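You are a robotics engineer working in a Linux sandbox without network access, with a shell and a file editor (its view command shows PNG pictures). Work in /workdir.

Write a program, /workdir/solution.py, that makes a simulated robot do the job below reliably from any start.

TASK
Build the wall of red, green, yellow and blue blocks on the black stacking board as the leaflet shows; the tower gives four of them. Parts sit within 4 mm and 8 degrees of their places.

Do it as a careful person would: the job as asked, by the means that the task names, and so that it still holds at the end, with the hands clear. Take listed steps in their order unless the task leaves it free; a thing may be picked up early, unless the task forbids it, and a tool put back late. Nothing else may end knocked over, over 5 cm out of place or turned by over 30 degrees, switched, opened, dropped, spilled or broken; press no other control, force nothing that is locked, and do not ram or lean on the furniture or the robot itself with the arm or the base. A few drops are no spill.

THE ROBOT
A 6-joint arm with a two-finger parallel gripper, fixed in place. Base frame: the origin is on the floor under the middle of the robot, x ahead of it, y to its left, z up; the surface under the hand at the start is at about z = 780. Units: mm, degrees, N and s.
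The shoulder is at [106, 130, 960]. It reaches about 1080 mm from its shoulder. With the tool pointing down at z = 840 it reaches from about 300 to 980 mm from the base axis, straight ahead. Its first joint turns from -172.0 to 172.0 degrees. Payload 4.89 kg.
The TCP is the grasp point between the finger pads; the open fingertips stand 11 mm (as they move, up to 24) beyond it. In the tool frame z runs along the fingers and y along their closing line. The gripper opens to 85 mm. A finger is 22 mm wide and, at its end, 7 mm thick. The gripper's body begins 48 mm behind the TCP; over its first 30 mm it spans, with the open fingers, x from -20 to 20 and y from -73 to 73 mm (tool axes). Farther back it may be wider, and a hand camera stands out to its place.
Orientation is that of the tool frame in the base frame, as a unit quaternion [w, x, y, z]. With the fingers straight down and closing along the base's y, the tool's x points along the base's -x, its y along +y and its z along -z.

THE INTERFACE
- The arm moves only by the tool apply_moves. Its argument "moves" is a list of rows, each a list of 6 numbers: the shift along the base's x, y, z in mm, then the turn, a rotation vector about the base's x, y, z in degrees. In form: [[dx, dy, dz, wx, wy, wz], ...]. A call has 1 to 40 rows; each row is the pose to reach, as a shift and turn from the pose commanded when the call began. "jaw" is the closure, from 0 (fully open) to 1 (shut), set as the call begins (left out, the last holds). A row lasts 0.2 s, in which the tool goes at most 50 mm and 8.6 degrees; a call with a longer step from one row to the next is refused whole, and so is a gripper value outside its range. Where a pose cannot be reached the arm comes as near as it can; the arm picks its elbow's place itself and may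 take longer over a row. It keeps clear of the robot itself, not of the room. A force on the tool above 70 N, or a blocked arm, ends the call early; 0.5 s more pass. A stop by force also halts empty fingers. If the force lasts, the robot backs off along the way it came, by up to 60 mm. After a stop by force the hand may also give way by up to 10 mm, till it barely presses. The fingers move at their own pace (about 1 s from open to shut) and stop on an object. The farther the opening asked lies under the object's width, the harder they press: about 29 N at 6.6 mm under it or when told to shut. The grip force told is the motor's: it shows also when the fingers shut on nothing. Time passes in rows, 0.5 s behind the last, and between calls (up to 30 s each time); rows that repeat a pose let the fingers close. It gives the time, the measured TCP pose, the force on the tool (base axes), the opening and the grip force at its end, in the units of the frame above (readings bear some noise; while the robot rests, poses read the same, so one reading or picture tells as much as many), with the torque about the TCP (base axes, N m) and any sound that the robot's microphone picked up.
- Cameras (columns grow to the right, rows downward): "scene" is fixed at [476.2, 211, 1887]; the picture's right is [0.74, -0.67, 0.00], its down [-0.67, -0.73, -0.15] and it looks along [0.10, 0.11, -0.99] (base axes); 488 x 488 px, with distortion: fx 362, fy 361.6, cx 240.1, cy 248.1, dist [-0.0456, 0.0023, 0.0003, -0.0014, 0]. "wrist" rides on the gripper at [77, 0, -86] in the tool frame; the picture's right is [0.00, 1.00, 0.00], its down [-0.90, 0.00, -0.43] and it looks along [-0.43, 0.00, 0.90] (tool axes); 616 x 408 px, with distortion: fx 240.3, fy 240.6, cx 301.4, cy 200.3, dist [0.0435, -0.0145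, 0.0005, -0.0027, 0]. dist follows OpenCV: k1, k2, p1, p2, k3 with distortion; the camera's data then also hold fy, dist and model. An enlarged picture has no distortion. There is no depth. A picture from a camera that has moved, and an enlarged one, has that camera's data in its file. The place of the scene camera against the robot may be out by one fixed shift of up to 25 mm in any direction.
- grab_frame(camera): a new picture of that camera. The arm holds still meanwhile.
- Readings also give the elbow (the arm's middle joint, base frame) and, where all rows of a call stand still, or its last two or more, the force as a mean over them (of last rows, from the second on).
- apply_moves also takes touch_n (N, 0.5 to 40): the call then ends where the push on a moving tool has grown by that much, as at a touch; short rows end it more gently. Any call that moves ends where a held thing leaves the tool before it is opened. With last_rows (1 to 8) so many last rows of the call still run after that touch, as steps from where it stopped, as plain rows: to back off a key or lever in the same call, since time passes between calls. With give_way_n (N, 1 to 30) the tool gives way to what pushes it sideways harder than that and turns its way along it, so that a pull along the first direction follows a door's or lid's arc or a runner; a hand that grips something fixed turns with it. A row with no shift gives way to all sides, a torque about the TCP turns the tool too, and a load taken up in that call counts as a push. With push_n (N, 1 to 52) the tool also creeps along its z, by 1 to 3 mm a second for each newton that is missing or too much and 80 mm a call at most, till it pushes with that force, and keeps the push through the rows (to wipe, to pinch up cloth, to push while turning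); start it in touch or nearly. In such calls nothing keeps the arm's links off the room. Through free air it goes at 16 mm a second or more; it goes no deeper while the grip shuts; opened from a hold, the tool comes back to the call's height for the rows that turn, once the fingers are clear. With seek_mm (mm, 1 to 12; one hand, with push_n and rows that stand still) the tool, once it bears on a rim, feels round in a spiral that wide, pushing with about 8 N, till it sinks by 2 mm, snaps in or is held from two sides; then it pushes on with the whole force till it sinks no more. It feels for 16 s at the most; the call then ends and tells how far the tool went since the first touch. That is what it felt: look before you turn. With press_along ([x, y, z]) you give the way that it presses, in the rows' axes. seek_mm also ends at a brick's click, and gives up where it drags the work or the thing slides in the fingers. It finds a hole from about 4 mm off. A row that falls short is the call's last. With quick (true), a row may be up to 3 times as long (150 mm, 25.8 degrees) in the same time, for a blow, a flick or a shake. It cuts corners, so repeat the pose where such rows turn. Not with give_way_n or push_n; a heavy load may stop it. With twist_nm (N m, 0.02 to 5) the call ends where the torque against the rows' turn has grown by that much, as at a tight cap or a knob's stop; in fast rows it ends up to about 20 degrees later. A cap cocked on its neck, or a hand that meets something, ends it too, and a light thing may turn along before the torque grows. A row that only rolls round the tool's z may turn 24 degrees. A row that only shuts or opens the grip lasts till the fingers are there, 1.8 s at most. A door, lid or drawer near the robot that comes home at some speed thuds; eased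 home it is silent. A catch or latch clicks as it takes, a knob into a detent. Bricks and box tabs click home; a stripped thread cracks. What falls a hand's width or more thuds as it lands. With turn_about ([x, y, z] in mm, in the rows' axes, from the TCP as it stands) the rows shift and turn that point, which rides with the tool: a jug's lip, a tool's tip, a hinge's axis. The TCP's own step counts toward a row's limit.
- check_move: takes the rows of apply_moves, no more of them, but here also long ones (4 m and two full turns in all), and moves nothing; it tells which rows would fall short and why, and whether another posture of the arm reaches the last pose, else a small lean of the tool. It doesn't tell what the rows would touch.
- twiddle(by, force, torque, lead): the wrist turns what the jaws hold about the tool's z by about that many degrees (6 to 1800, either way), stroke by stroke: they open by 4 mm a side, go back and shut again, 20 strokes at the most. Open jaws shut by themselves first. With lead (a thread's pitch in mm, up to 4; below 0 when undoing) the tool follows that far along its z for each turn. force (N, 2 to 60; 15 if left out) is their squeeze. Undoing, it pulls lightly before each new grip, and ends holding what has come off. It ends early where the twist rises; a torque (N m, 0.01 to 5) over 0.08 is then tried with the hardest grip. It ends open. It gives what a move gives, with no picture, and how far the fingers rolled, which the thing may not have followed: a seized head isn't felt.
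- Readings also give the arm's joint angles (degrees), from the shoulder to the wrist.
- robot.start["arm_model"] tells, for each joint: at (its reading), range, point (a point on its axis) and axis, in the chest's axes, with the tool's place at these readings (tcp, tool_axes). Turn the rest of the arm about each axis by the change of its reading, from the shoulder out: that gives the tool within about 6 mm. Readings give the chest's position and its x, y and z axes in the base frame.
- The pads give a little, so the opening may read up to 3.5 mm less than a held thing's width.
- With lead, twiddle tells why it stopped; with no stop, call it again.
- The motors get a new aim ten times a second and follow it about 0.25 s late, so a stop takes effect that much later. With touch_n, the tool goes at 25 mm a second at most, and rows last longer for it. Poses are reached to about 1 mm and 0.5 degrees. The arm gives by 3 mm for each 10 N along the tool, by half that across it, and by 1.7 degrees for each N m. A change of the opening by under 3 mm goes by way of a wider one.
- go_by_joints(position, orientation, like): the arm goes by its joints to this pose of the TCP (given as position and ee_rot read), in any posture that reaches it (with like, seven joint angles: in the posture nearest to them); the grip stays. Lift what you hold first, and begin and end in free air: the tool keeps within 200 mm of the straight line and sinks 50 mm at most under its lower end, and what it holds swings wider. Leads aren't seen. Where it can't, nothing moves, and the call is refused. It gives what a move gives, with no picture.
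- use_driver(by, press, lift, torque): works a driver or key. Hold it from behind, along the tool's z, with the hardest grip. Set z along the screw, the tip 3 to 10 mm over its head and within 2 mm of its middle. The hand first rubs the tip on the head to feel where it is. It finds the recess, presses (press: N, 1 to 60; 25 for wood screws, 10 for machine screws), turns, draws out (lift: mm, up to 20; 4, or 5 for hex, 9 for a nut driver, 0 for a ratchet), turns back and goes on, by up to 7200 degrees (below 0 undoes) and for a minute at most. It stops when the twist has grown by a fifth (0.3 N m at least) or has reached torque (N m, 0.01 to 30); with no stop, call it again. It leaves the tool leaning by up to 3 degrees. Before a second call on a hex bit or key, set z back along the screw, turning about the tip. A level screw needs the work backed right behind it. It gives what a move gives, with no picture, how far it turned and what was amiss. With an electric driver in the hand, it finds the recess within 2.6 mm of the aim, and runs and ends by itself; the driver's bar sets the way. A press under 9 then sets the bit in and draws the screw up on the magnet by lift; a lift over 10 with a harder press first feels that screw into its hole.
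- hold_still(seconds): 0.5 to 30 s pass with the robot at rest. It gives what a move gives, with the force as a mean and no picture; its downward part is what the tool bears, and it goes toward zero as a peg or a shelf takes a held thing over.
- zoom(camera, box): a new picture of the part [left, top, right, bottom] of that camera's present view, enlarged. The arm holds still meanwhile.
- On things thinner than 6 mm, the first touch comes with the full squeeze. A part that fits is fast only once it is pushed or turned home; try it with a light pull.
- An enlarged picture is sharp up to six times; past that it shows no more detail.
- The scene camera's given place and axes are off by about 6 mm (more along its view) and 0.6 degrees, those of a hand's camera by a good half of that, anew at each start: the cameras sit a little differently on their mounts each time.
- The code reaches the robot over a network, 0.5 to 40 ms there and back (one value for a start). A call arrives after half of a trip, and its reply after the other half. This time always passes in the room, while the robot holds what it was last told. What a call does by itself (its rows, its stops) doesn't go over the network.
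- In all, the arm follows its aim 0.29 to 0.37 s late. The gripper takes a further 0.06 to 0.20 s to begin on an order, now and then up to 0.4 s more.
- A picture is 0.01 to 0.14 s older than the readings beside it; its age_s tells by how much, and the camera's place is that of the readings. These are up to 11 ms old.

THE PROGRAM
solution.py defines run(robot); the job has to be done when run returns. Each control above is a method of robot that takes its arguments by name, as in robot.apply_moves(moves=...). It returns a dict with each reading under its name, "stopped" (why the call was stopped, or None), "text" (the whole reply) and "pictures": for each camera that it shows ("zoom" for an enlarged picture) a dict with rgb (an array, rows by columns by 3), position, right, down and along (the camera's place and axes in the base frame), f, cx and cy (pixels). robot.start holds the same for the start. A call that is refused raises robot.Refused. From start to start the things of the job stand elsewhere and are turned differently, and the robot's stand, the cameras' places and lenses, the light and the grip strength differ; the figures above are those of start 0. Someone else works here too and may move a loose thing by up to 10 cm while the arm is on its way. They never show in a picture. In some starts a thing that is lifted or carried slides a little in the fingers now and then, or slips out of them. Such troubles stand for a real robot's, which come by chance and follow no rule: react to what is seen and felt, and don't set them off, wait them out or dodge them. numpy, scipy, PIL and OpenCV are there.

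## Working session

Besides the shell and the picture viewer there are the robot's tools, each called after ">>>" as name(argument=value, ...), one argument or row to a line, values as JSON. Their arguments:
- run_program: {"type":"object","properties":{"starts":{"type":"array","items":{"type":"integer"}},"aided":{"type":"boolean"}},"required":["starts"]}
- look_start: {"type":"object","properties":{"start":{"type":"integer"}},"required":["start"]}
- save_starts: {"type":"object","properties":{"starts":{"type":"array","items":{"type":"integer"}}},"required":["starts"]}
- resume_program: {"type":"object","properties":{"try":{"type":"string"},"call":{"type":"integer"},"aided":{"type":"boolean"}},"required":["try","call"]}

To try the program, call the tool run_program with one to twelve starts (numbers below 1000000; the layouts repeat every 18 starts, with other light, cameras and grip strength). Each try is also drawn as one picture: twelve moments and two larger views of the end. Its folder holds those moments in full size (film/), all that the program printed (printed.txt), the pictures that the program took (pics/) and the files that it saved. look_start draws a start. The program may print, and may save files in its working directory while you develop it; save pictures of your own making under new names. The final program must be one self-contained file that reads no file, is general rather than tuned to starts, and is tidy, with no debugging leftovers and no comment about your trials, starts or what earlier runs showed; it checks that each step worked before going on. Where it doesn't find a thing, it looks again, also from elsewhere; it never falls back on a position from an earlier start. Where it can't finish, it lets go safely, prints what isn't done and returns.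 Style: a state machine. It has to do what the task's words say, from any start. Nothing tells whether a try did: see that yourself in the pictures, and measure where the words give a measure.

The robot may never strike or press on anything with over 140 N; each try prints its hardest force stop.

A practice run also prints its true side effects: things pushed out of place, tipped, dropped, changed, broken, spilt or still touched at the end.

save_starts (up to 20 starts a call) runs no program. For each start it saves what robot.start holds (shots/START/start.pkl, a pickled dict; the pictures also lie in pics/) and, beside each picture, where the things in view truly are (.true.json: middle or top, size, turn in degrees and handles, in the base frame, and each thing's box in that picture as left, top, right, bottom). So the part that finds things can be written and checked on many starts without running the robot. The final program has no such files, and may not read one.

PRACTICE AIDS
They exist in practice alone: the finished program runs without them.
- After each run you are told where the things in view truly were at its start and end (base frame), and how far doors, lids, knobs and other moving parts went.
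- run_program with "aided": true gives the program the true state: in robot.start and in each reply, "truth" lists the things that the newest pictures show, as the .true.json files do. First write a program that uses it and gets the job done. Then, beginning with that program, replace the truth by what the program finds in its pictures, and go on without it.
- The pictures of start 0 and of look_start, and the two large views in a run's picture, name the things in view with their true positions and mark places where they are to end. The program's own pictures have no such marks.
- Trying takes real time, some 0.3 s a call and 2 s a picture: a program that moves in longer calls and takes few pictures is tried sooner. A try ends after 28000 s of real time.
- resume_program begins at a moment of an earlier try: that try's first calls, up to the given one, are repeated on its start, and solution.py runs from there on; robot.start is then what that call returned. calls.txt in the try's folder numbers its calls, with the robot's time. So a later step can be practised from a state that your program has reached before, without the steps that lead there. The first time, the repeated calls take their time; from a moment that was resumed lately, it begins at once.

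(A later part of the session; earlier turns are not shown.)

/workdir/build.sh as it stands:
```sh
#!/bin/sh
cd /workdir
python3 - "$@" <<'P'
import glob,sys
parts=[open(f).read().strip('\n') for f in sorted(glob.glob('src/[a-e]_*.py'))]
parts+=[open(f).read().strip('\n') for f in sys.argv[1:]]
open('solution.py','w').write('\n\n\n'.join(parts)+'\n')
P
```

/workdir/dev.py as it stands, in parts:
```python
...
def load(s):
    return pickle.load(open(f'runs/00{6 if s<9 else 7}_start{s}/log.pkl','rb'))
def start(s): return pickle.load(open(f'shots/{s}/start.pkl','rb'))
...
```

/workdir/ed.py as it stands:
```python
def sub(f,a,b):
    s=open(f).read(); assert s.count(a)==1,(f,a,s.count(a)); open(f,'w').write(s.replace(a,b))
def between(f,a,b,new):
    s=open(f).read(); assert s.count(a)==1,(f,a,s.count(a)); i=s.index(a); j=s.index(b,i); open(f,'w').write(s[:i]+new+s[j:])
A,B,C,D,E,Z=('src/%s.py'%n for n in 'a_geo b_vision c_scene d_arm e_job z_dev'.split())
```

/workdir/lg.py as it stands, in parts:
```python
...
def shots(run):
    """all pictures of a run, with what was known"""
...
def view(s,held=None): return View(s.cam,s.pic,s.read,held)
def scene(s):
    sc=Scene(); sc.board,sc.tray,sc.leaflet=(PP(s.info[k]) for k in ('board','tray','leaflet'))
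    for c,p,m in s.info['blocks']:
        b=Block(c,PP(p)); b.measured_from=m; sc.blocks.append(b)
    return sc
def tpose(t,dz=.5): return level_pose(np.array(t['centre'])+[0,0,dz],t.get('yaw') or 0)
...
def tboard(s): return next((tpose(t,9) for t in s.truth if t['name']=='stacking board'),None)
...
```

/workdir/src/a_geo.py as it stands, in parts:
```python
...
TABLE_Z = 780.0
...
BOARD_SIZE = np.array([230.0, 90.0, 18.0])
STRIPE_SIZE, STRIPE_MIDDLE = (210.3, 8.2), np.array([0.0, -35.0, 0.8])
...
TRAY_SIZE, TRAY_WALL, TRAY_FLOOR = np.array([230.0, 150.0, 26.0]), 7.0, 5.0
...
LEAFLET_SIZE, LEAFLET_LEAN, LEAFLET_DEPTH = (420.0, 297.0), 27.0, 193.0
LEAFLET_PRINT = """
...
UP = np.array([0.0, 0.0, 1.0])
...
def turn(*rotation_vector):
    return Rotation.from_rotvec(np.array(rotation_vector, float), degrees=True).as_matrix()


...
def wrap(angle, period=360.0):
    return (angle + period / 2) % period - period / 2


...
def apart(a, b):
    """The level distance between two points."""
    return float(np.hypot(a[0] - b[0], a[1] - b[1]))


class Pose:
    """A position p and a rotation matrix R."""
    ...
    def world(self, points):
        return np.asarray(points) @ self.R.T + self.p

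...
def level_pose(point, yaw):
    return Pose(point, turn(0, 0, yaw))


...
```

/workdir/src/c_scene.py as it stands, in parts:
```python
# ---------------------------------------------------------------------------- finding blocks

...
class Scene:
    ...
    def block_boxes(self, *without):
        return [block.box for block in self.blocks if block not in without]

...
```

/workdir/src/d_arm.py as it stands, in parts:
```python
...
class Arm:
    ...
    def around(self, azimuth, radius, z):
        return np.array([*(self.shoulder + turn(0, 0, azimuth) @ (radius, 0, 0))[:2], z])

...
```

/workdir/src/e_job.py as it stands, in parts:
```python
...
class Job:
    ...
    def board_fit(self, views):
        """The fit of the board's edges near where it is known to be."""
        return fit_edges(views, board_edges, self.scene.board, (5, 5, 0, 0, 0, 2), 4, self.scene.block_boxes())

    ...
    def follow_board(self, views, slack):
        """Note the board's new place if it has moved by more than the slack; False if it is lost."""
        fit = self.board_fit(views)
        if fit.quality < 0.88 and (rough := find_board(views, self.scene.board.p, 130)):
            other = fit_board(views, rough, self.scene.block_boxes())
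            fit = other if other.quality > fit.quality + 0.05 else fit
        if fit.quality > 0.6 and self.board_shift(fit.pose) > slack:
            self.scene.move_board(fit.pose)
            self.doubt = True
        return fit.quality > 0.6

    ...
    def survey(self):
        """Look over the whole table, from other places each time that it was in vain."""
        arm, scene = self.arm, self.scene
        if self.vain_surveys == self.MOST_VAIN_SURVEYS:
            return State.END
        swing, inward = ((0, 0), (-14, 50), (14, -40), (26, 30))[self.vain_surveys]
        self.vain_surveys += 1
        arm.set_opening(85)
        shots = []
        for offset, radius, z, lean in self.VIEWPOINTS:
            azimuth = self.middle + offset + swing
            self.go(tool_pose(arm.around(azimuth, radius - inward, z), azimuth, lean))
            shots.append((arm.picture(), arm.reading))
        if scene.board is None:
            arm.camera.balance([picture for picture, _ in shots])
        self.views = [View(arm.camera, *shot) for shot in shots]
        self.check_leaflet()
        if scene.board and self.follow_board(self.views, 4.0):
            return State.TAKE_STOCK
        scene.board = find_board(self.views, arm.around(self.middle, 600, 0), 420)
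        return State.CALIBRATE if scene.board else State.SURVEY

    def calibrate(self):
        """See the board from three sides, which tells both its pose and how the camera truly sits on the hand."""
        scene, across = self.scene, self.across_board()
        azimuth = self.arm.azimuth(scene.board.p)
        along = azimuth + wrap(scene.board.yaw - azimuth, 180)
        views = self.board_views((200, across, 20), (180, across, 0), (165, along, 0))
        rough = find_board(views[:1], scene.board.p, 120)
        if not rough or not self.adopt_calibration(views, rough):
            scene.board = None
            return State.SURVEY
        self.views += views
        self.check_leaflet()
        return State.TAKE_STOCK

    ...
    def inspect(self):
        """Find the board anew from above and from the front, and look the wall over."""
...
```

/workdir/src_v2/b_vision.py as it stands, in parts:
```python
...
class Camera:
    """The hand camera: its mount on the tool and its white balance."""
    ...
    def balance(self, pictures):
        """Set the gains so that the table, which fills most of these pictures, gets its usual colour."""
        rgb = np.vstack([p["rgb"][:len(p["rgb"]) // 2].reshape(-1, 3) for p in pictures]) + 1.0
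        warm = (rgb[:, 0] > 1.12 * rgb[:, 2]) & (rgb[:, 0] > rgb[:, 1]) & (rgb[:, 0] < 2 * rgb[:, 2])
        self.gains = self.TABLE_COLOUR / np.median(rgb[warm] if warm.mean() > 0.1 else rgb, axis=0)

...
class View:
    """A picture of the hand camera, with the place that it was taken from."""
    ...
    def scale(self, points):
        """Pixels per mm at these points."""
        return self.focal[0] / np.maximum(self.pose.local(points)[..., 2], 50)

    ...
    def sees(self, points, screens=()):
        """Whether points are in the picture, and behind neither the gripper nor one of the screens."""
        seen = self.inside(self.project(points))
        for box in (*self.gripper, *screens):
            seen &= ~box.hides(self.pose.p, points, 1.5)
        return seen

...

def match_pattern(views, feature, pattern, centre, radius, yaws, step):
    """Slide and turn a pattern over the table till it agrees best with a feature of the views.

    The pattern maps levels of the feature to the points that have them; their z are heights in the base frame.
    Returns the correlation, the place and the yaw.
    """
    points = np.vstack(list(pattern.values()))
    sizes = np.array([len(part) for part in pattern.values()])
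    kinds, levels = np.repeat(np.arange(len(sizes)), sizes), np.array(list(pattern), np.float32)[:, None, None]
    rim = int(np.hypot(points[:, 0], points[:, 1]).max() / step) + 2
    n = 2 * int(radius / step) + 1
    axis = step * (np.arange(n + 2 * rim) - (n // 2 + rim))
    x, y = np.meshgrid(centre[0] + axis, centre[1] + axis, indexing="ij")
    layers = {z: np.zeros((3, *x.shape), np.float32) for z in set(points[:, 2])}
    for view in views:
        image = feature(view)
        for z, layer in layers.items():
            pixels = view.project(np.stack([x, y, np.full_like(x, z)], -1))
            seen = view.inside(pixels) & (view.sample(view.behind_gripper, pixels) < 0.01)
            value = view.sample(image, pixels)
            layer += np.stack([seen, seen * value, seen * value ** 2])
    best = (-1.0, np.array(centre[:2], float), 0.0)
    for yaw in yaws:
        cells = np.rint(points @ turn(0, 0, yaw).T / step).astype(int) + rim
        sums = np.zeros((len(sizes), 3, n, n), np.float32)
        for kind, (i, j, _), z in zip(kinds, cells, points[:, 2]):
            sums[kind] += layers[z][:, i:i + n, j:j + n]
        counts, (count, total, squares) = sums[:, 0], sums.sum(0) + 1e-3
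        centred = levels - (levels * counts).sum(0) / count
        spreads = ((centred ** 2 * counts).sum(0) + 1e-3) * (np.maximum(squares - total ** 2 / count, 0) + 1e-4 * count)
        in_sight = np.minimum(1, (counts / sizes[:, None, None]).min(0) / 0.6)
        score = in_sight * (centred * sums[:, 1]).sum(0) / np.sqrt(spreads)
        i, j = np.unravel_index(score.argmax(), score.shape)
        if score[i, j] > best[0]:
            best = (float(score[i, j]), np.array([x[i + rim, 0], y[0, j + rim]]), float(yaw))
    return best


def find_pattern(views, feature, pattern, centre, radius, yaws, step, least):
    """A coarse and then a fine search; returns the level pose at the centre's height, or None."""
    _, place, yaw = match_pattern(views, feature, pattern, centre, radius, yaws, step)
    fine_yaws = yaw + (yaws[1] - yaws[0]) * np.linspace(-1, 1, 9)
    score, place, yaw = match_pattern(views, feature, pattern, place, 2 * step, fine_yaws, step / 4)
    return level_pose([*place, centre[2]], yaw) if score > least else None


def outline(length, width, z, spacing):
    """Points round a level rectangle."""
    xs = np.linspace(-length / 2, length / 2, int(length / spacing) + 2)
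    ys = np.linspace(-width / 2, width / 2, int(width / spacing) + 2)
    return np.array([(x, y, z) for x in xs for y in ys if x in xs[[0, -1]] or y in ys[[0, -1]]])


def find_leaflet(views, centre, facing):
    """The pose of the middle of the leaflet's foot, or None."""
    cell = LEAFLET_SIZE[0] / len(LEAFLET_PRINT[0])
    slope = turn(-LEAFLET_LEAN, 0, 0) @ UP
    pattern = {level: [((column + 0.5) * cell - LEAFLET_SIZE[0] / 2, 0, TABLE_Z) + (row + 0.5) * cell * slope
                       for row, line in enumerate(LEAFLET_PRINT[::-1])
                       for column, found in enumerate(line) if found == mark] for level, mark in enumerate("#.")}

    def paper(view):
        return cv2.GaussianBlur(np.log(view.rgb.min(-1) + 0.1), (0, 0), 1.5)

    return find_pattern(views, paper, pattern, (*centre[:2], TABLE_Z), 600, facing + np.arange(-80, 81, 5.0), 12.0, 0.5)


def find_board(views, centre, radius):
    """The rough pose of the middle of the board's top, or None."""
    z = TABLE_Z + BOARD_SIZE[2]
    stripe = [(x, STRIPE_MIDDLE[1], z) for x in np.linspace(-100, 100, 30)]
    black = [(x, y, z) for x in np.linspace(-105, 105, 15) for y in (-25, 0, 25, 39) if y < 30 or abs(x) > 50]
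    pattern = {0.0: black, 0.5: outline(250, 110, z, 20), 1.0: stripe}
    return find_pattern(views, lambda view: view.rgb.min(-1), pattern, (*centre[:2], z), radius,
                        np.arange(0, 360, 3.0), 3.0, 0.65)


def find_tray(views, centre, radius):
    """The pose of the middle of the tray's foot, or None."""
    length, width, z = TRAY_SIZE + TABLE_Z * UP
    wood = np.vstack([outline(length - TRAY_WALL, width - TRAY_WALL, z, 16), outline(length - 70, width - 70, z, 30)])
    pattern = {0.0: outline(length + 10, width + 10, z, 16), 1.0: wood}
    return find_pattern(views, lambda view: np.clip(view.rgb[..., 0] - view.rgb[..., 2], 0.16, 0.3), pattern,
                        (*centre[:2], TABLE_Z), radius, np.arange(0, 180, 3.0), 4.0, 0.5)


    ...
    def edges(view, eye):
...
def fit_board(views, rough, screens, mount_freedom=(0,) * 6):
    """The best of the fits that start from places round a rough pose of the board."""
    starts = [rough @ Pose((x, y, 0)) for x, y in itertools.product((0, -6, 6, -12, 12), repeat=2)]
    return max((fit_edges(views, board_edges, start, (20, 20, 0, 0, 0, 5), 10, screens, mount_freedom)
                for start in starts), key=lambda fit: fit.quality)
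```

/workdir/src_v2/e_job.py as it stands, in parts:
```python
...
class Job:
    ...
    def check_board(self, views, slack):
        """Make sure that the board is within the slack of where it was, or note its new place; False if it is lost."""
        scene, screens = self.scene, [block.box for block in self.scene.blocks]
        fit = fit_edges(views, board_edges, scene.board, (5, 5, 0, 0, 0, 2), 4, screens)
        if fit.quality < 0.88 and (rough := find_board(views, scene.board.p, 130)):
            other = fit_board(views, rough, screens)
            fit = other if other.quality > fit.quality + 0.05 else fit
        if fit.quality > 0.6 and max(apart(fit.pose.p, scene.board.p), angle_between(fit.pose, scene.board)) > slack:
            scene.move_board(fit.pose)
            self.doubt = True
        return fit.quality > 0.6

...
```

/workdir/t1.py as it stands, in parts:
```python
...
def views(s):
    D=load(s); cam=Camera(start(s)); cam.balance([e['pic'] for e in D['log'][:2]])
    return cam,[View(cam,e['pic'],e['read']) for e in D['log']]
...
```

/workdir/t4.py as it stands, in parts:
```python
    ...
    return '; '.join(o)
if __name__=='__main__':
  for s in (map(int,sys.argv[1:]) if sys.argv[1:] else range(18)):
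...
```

View /workdir/tmp/a.png

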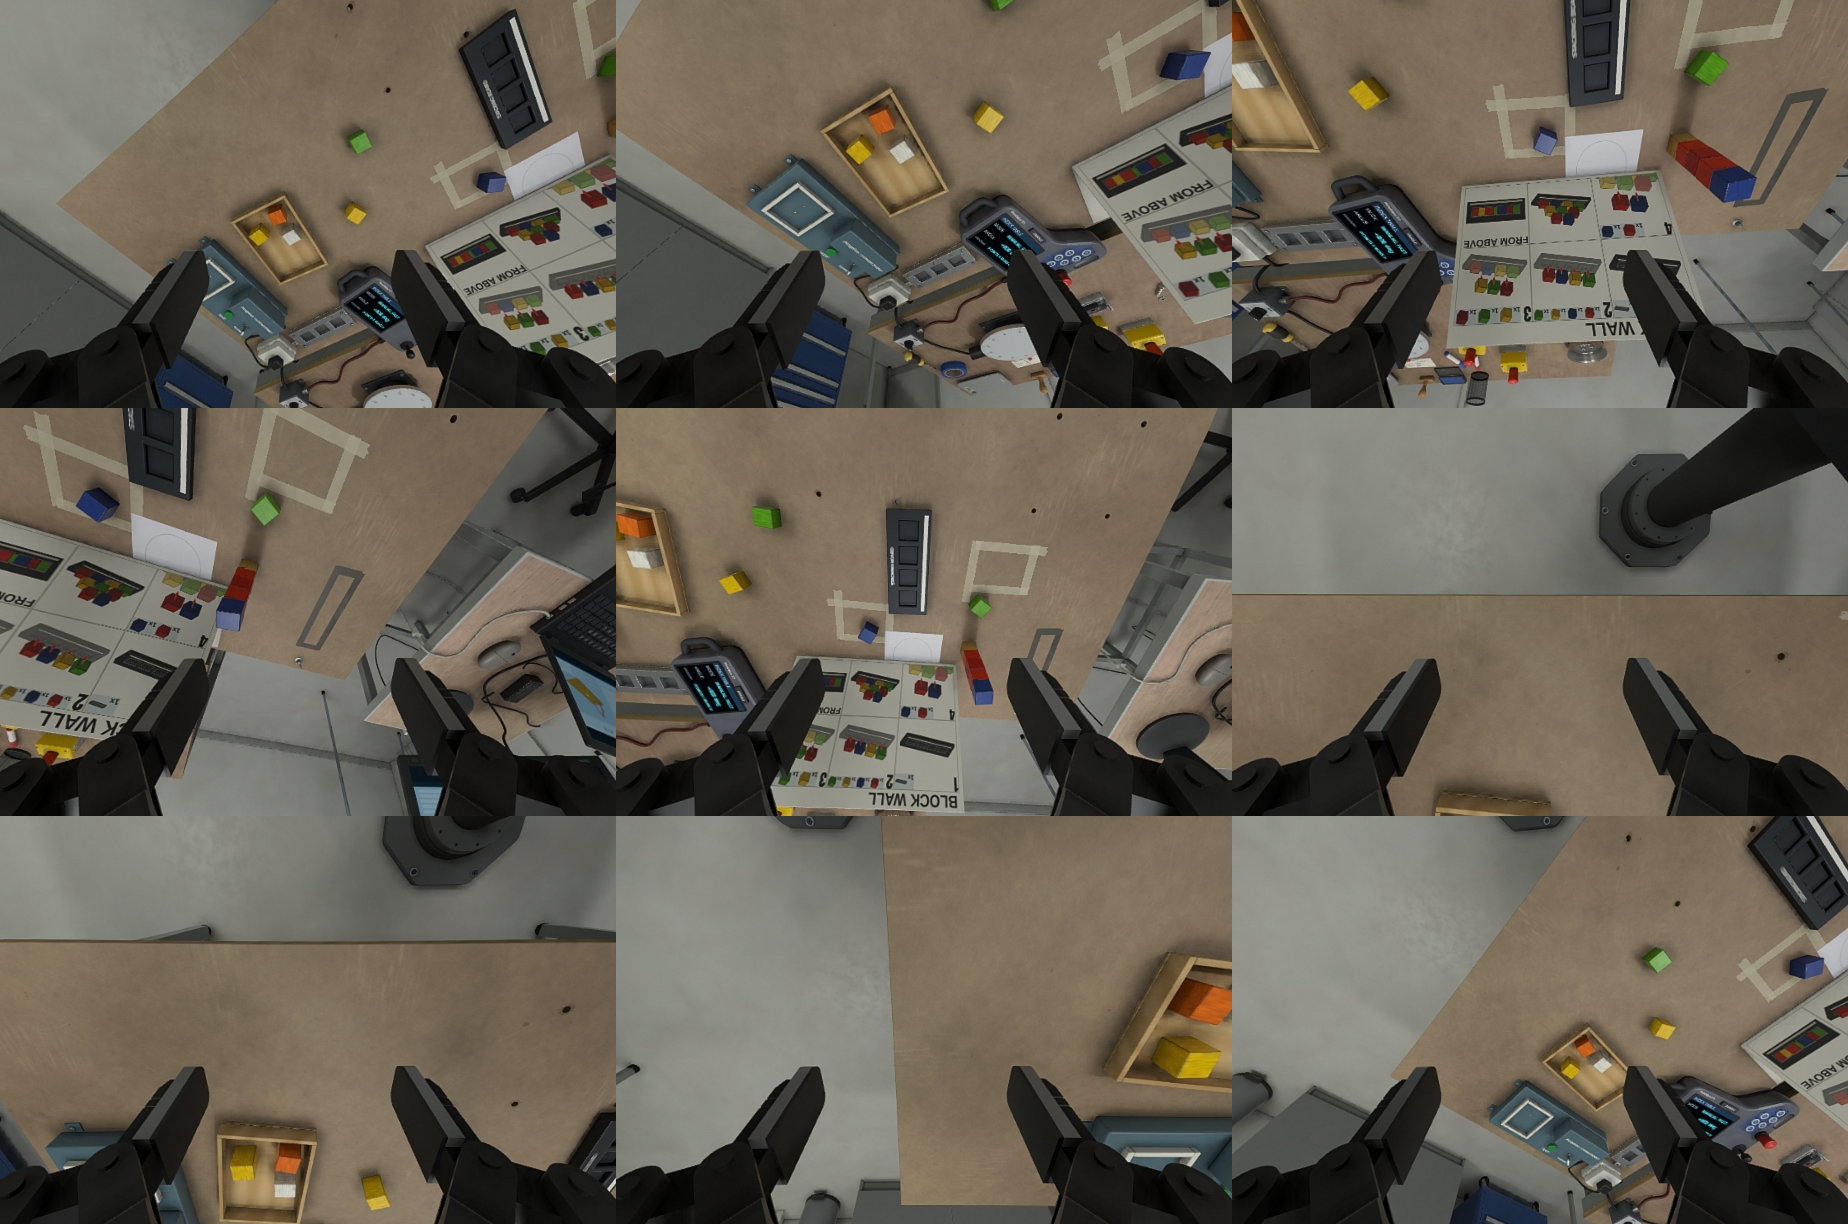

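```bash
cd /workdir && ./build.sh && cat > mk_surveys.py <<'P'
# cache the first survey + calibrate pictures of each logged run
from lg import *
import os
for run in sorted(os.listdir('runs')):
    f=f'runs/{run}/log.pkl'; o=f'surveys/{run}.pkl'
    if run<'010' or not os.path.exists(f) or os.path.exists(o): continue
    S=shots(run); start,_=pickle.load(open(f,'rb'))
    T=next((tboard(s) for s in S[:8] if tboard(s)),None) or next(tpose(t,9) for t in start['truth'] if t['name']=='stacking board')
    tray=next((t for s in S for t in s.truth if t['name']=='block tray'),None)
    pickle.dump(dict(start=start,shots=[(s.pic,s.read) for s in S[:8]],board=(T.p,T.R),tray=tray,mount=(S[0].cam.mount.p,S[0].cam.mount.R)),open(o,'wb'))
P
mkdir -p surveys; python3 mk_surveys.py; ls surveys | wc -l; cat > t30.py <<'P'
from lg import *
from multiprocessing import Pool
import inspect
src=inspect.getsource(match_pattern).replace('def match_pattern(views, feature, pattern, centre, radius, yaws, step):','def maps(views, feature, pattern, centre, radius, yaws, step, floor):\n    M=0').replace('1e-4 * count','floor**2 * count').replace('        i, j = np.unravel','        M=np.maximum(M,score)\n        i, j = np.unravel').replace('return best','return M,x[rim:-rim,rim:-rim],y[rim:-rim,rim:-rim]')
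exec(src)
z = TABLE_Z + BOARD_SIZE[2]
stripe = [(x, STRIPE_MIDDLE[1], z) for x in np.linspace(-100, 100, 30)]
black = [(x, y, z) for x in np.linspace(-105, 105, 15) for y in (-25, 0, 25, 39) if y < 30 or abs(x) > 50]
pat = {0.0: black, 0.5: outline(250, 110, z, 20), 1.0: stripe}
pat2 = {0.0: black, 0.6: outline(250, 110, z, 10), 1.0: stripe}
V={'old':(lambda v:v.rgb.min(-1),pat,.01),'floor':(lambda v:v.rgb.min(-1),pat,.1),'red':(lambda v:np.minimum(v.rgb[...,0],v.rgb[...,1]*1.16),pat2,.1),
   'warm':(lambda v:v.rgb[...,1]+np.clip(v.rgb[...,0]-v.rgb[...,2],0,.15),{0.0: black, 0.9: outline(250, 110, z, 10), 1.0: stripe},.1)}
def work(f):
    d=pickle.load(open(f,'rb')); cam=Camera(d['start']); cam.balance([p for p,_ in d['shots'][:5]]); views=[View(cam,*s) for s in d['shots'][:5]]; o=[]
    for k,(feat,p,fl) in V.items():
        M,x,y=maps(views,feat,p,(557,335,z),420,np.arange(0,360,4.),4.,fl); near=np.hypot(x-d['board'][0][0],y-d['board'][0][1])
        o.append((M[near<15].max(),M[near>50].max()))
    return f,np.array(o)
if __name__=='__main__':
    np.set_printoptions(precision=2)
    R=Pool(2).map(work,sorted(glob.glob('surveys/*.pkl'))); a=np.array([r for _,r in R])
    for i,k in enumerate(V): m=a[:,i,0]-a[:,i,1]; print(k,'true min %.2f med %.2f; false max %.2f med %.2f; margins'%(a[:,i,0].min(),np.median(a[:,i,0]),a[:,i,1].max(),np.median(a[:,i,1])),np.sort(m)[:6],[R[j][0][8:-4] for j in np.argsort(m)[:3]])
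P
time python3 t30.py
```

```text
36
old true min 0.63 med 0.91; false max 0.85 med 0.77; margins [-0.16  0.04  0.05  0.07  0.08  0.09] ['017_start34', '017_start31', '015_start16']
floor true min 0.59 med 0.83; false max 0.79 med 0.68; margins [0.05 0.07 0.08 0.08 0.1  0.11] ['017_start34', '011_start7', '016_start28']
red true min 0.61 med 0.83; false max 0.76 med 0.62; margins [0.11 0.11 0.12 0.13 0.16 0.17] ['017_start34', '015_start25', '011_start7']
warm true min 0.65 med 0.79; false max 0.68 med 0.59; margins [0.1  0.15 0.15 0.16 0.17 0.17] ['017_start34', '017_start24', '015_start25']
real	0m48.087s
user	1m25.565s
sys	0m0.703s
```

```bash
cd /workdir && cat > t31.py <<'P'
from t30 import *
length, width, zt = TRAY_SIZE + TABLE_Z * UP
wood = np.vstack([outline(length - TRAY_WALL, width - TRAY_WALL, zt, 16), outline(length - 70, width - 70, zt, 30)])
tp = {0.0: outline(length + 10, width + 10, zt, 16), 1.0: wood}
cell = LEAFLET_SIZE[0] / len(LEAFLET_PRINT[0]); slope = turn(-LEAFLET_LEAN, 0, 0) @ UP
lp = {level: [((column + 0.5) * cell - LEAFLET_SIZE[0] / 2, 0, TABLE_Z) + (row + 0.5) * cell * slope for row, line in enumerate(LEAFLET_PRINT[::-1]) for column, found in enumerate(line) if found == mark] for level, mark in enumerate("#.")}
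def work2(f):
    d=pickle.load(open(f,'rb')); cam=Camera(d['start']); cam.balance([p for p,_ in d['shots'][:5]]); views=[View(cam,*s) for s in d['shots']]
    M,x,y=maps(views[:5],lambda view:cv2.GaussianBlur(np.log(view.rgb.min(-1) + 0.1), (0, 0), 1.5),lp,(720,450,780),600,-56+np.arange(-80,81,5.),12.,.01)
    i=np.unravel_index(M.argmax(),M.shape); near=np.hypot(x-x[i],y-y[i]); o=[M.max(),M[near>60].max(),x[i],y[i]]
    cam.mount=Pose(*d['mount'])
    M,x,y=maps(views,lambda view: np.clip(view.rgb[..., 0] - view.rgb[..., 2], 0.16, 0.3),tp,(557,335,780),450,np.arange(0,180,3.),4.,.01)
    i=np.unravel_index(M.argmax(),M.shape); c=d['tray']['centre'] if d['tray'] else (x[i],y[i]); near=np.hypot(x-c[0],y-c[1])
    return f[8:-4],o+[M[near<12].max(),M[near>50].max(),bool(d['tray']),*(Pose(*d['mount']).p-cam.given_mount.p)]
np.set_printoptions(precision=2)
for f,o in Pool(2).map(work2,sorted(glob.glob('surveys/*.pkl'))): print(f,np.array(o))
P
python3 t31.py
```

```text
010_start1 [  0.86   0.54 684.   510.     0.81   0.42   1.     1.54  -1.7   -2.7 ]
010_start2 [  0.88   0.55 648.   606.     0.89   0.57   1.     2.5    0.82  -5.93]
010_start3 [  0.86   0.5  684.   654.     0.87   0.47   1.    -1.51  -1.53   3.86]
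010_start4 [  0.89   0.54 648.   534.     0.65   0.35   1.    -2.99   3.8    1.6 ]
011_start10 [  0.84   0.55 576.   678.     0.82   0.47   1.     3.02  -1.75  -2.84]
011_start11 [  0.84   0.57 648.   546.     0.81   0.45   1.     5.07   1.43  -0.09]
011_start5 [  0.88   0.49 576.   606.     0.82   0.47   1.     0.98   3.21  -3.8 ]
011_start6 [  0.82   0.53 576.   606.     0.84   0.43   1.    -2.86  -1.98   3.78]
011_start7 [  0.84   0.49 612.   570.     0.84   0.42   1.    -4.41  -1.85   1.73]
011_start9 [  0.9    0.55 600.   714.     0.78   0.39   1.     1.38   0.87  -2.03]
014_start12 [  0.84   0.5  612.   654.     0.86   0.48   1.    -2.61   3.79   8.03]
014_start13 [  0.84   0.5  708.   546.     0.76   0.37   1.     1.38   1.87  -0.36]
014_start14 [  0.86   0.53 684.   582.     0.82   0.46   1.     2.74  -0.66   4.17]
014_start15 [  0.87   0.48 708.   618.     0.81   0.46   1.     2.96  -0.73   1.06]
014_start6 [  0.82   0.54 576.   606.     0.85   0.43   1.    -2.83  -1.85   3.78]
014_start8 [  0.85   0.57 636.   534.     0.82   0.4    1.     5.3    2.67  -8.63]
015_start16 [  0.86   0.49 720.   618.     0.73   0.35   1.     6.52  -0.51  -3.88]
015_start17 [  0.84   0.48 708.   534.     0.84   0.46   1.    -1.77   2.05   3.92]
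015_start18 [  0.9    0.49 756.   582.     0.8    0.39   1.    -0.84  -0.68   0.02]
015_start19 [  0.85   0.52 684.   510.     0.81   0.37   1.    -2.09  -0.03   4.92]
015_start20 [  0.86   0.57 648.   618.     0.84   0.48   1.     1.72  -0.67   5.91]
015_start21 [  0.88   0.5  672.   642.     0.85   0.46   1.    -3.4    1.55  -2.46]
015_start22 [  0.84   0.52 648.   546.     0.73   0.41   1.     5.37   1.56  -5.01]
015_start23 [  0.81   0.54 576.   606.     0.85   0.47   1.    -3.62   0.43  -2.37]
015_start25 [  0.86   0.58 612.   570.     0.76   0.42   1.    -2.61   0.03  -6.41]
015_start27 [  0.85   0.4  588.   714.     0.79   0.41   1.    -4.78  -1.04  -4.34]
016_start18 [  0.9    0.49 756.   582.     0.81   0.38   1.    -0.91  -0.63  -0.13]
016_start28 [  0.89   0.49 564.   678.     0.87   0.49   1.    -2.49  -1.16  -0.4 ]
016_start29 [  0.86   0.46 636.   546.     0.81   0.41   1.     0.01   0.93  -4.39]
016_start30 [  0.86   0.51 612.   654.     0.85   0.44   1.     1.61   2.05  -4.58]
017_start24 [  0.83   0.5  564.   618.     0.86   0.49   1.     1.91   0.77  -6.51]
017_start26 [  0.88   0.54 636.   534.     0.86   0.47   1.     0.06  -3.54   1.41]
017_start31 [  0.82   0.46 708.   546.     0.82   0.38   1.     3.56   3.79  -7.86]
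017_start32 [  0.85   0.45 672.   582.     0.81   0.45   1.     2.61   0.73  -4.63]
017_start33 [  0.88   0.48 720.   606.     0.79   0.45   1.    -0.87   0.54  -0.52]
017_start34 [  0.88   0.54 720.   618.     0.75   0.35   1.     0.     0.     0.  ]
```

```bash
cd /workdir && python3 - <<'P'
from ed import *
sub(B,'''    Returns the correlation, the place and the yaw.
''','''    Yields the correlation, the place and the yaw of the best matches, each well away from those before it.
''')
sub(B,'''    best = (-1.0, np.array(centre[:2], float), 0.0)
''','''    scores, turns = np.zeros((2, n, n))
''')
sub(B,'def match_pattern(views, feature, pattern, centre, radius, yaws, step):','def match_pattern(views, feature, pattern, centre, radius, yaws, step, faint):')
sub(B,'''their z are heights in the base frame.
''','''their z are heights in the base frame.
    A match counts for less where the feature's contrast is not well above faint.
''')
between(B,'        spreads = ((centred','def outline(','''        variation = np.maximum(squares - total ** 2 / count, 0) + faint ** 2 * count
        in_sight = np.minimum(1, (counts / sizes[:, None, None]).min(0) / 0.6)
        score = in_sight * (centred * sums[:, 1]).sum(0) / np.sqrt(((centred ** 2 * counts).sum(0) + 1e-3) * variation)
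        turns[score > scores] = yaw
        scores = np.maximum(scores, score)
    places = np.stack([x, y], -1)[rim:-rim, rim:-rim]
    for _ in range(8):
        best = np.unravel_index(scores.argmax(), scores.shape)
        yield scores[best], places[best], turns[best]
        scores[np.linalg.norm(places - places[best], axis=-1) < 60] = 0


def find_patterns(views, feature, pattern, centre, radius, yaws, step, faint):
    """A coarse and then a fine search; yields the level poses of the good matches, at the centre's height."""
    for score, place, yaw in match_pattern(views, feature, pattern, centre, radius, yaws, step, faint):
        if score > 0.4:
            fine_yaws = yaw + (yaws[1] - yaws[0]) * np.linspace(-1, 1, 9)
            _, place, yaw = next(match_pattern(views, feature, pattern, place, 2 * step, fine_yaws, step / 4, faint))
            yield level_pose([*place, centre[2]], yaw)


''')
sub(B,'''    return find_pattern(views, paper, pattern, (*centre[:2], TABLE_Z), 600, facing + np.arange(-80, 81, 5.0), 12.0, 0.5)''',
'''    yaws = facing + np.arange(-80, 81, 5.0)
    return next(find_patterns(views, paper, pattern, (*centre[:2], TABLE_Z), 600, yaws, 12.0, 0.01), None)''')
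between(B,'def find_board(','def find_tray','''def find_board(views, centre, radius, screens):
    """The pose of the middle of the board's top, or None. A match must also show the board's edges."""
    z = TABLE_Z + BOARD_SIZE[2]
    stripe = [(x, STRIPE_MIDDLE[1], z) for x in np.linspace(-100, 100, 30)]
    black = [(x, y, z) for x in np.linspace(-105, 105, 15) for y in (-25, 0, 25, 39) if y < 30 or abs(x) > 50]
    pattern = {0.0: black, 0.9: outline(250, 110, z, 10), 1.0: stripe}

    def bright_or_warm(view):
        return view.rgb[..., 1] + np.clip(view.rgb[..., 0] - view.rgb[..., 2], 0, 0.15)

    for rough in find_patterns(views, bright_or_warm, pattern, (*centre[:2], z), radius, np.arange(0, 360, 3.0), 3.0, 0.1):
        rim = rough.world(outline(250, 110, 0, 20))
        fit = fit_board([max(views, key=lambda view: view.sees(rim).mean() + 0.1 * view.scale(rough.p))], rough, screens)
        if fit.quality > 0.6 and fit.samples >= 80:
            return fit.pose
    return None


''')
between(B,'    return find_pattern(views, lambda view: np.clip','# ------','''
    def warm(view):
        return np.clip(view.rgb[..., 0] - view.rgb[..., 2], 0.16, 0.3)

    return next(find_patterns(views, warm, pattern, (*centre[:2], TABLE_Z), radius, np.arange(0, 180, 3.0), 4.0, 0.01), None)


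''')
sub(B,'if score > 0.4:','if score > 0.5:')
sub(E,'find_board(views, self.scene.board.p, 130))','find_board(views, self.scene.board.p, 130, screens))')
sub(E,'''        fit = self.board_fit(views)
        if fit.quality < 0.88''','''        fit, screens = self.board_fit(views), self.scene.block_boxes()
        if fit.quality < 0.88''')
sub(E,'other = fit_board(views, rough, self.scene.block_boxes())','other = fit_board(views, rough, screens)')
sub(E,'arm.around(self.middle, 600, 0), 420)','arm.around(self.middle, 600, 0), 420, scene.block_boxes())')
sub(E,'find_board(views[:1], scene.board.p, 120)','find_board(views[:1], scene.board.p, 120, scene.block_boxes())')
P
./build.sh; cat > t32.py <<'P'
# find_board on surveys, calibrate views, and inspect views with the wall on it
from lg import *
from multiprocessing import Pool
import os
_fb=fit_board; Q=[]
def fb(*a):
    f=_fb(*a); Q.append('%.2f/%d'%(f.quality,f.samples)); return f
solution.fit_board=fb
_mp=match_pattern
def mp(*a):
    for r in _mp(*a):
        if a[6]>2 and r[0]>.3 and len(Q)<3: Q.append('s%.2f'%r[0])
        yield r
solution.match_pattern=mp
def work(f):
    d=pickle.load(open(f,'rb')); cam=Camera(d['start']); cam.balance([p for p,_ in d['shots'][:5]]); views=[View(cam,*s) for s in d['shots']]; T=Pose(*d['board']); o=f[8:-4]
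    def one(V,c,r,scr,T):
        Q.clear(); b=find_board(V,c,r,scr); return ' | %s %s'%(b and '%.0f %.0f'%(apart(b.p,T.p),wrap(b.yaw-T.yaw)),' '.join(Q))
    o+=one(views[:5],(557,335),420,[],T)+one(views[5:6],T.p,120,[],T)
    run=f[8:-4]
    if run>'016':
        S=[s for s in shots(run) if s.state=='inspect' and not s.zoom][-2:]
        if S: o+=one([view(s) for s in S],tboard(S[0]).p+[60,60,0],130,[],tboard(S[0]))
    return o
for o in Pool(2).map(work,sorted(glob.glob('surveys/*.pkl'))): print(o)
P
time python3 t32.py
```

```text
010_start1 | 4 0 s0.79 1.00/110 | 3 0 s0.84 0.93/144
010_start2 | 7 -0 s0.77 0.95/110 | 1 0 s0.86 0.76/145
010_start3 | 2 0 s0.84 1.00/110 | 3 0 s0.86 0.87/143
010_start4 | 10 0 s0.80 1.00/110 | 7 0 s0.83 0.99/119
011_start10 | 4 0 s0.80 0.99/110 | 2 1 s0.86 0.85/119
011_start11 | 7 0 s0.83 1.00/110 | 6 0 s0.87 1.00/141
011_start5 | 2 0 s0.82 1.00/110 | 3 0 s0.87 0.81/145
011_start6 | 8 -1 s0.83 0.80/150 | 4 -1 s0.88 0.87/146
011_start7 | 7 -0 s0.75 1.00/150 | 4 -0 s0.84 0.87/147
011_start9 | 3 -0 s0.79 0.90/126 | 2 -0 s0.86 0.85/143
014_start12 | None s0.83 0.58/110 s0.59 0.44/110 0.43/110 0.18/110 | None s0.84 0.49/114 s0.62 0.41/108 0.41/111
014_start13 | 7 -179 s0.77 0.63/126 | 4 1 s0.83 0.99/117
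014_start14 | 6 0 s0.82 1.00/110 | 6 0 s0.85 0.91/119
014_start15 | 5 0 s0.78 0.96/134 | 3 0 s0.83 1.00/118
014_start6 | 8 -1 s0.83 0.79/150 | 4 -0 s0.88 0.87/147
014_start8 | 7 1 s0.82 0.88/126 | None s0.84 0.56/144 s0.56 0.34/145 0.38/146
015_start16 | 4 -0 s0.72 1.00/110 | 4 -0 s0.87 0.75/118
015_start17 | 3 -0 s0.81 0.96/134 | 3 -0 s0.84 0.84/119
015_start18 | 2 -0 s0.78 0.86/110 | 1 -0 s0.81 1.00/118
015_start19 | 7 0 s0.82 0.95/110 | 3 0 s0.84 0.80/145
015_start20 | 0 -0 s0.82 1.00/110 | 4 0 s0.86 0.87/143
015_start21 | 4 0 s0.84 1.00/110 | 5 0 s0.86 1.00/118
015_start22 | 3 0 s0.76 1.00/110 | 1 0 s0.84 0.81/140
015_start23 | 4 1 s0.82 1.00/110 | 4 1 s0.85 0.85/142
015_start25 | 3 -1 s0.83 0.95/126 | 6 -1 s0.87 0.86/147
015_start27 | 8 0 s0.83 1.00/110 | 8 0 s0.87 0.99/144
016_start18 | 2 -0 s0.78 0.85/110 | 1 -0 s0.81 1.00/117 | None s0.60 0.25/126 s0.47
016_start28 | 6 -0 s0.85 0.86/134 | 3 0 s0.87 1.00/144 | None s0.59 0.47/126 s0.42
016_start29 | 2 0 s0.82 0.96/126 | 3 0 s0.88 0.86/145 | None s0.60 0.43/126 s0.41
016_start30 | 8 0 s0.76 1.00/110 | None s0.83 0.44/143 s0.60 0.33/141 0.29/141 | None s0.58 0.24/126 s0.42
017_start24 | 1 -0 s0.75 0.94/126 | 3 -0 s0.88 0.68/145 | 0 -0 s0.61 0.83/126
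017_start26 | 4 0 s0.85 1.00/126 | 3 0 s0.84 0.97/147 | None s0.57 0.43/126 s0.44
017_start31 | 7 0 s0.79 1.00/110 | None s0.85 0.57/143 s0.59 0.36/146 0.34/145 | None s0.59 0.44/126 s0.44
017_start32 | 4 0 s0.75 0.97/110 | 2 0 s0.86 0.83/144 | None s0.58 0.43/126 s0.44
017_start33 | 6 -0 s0.79 0.84/134 | 3 -0 s0.85 0.85/143 | None s0.58 0.44/126 s0.44
017_start34 | None s0.71 0.44/110 s0.53 0.45/150 | None 
real	1m37.864s
user	2m54.931s
sys	0m1.265s
```

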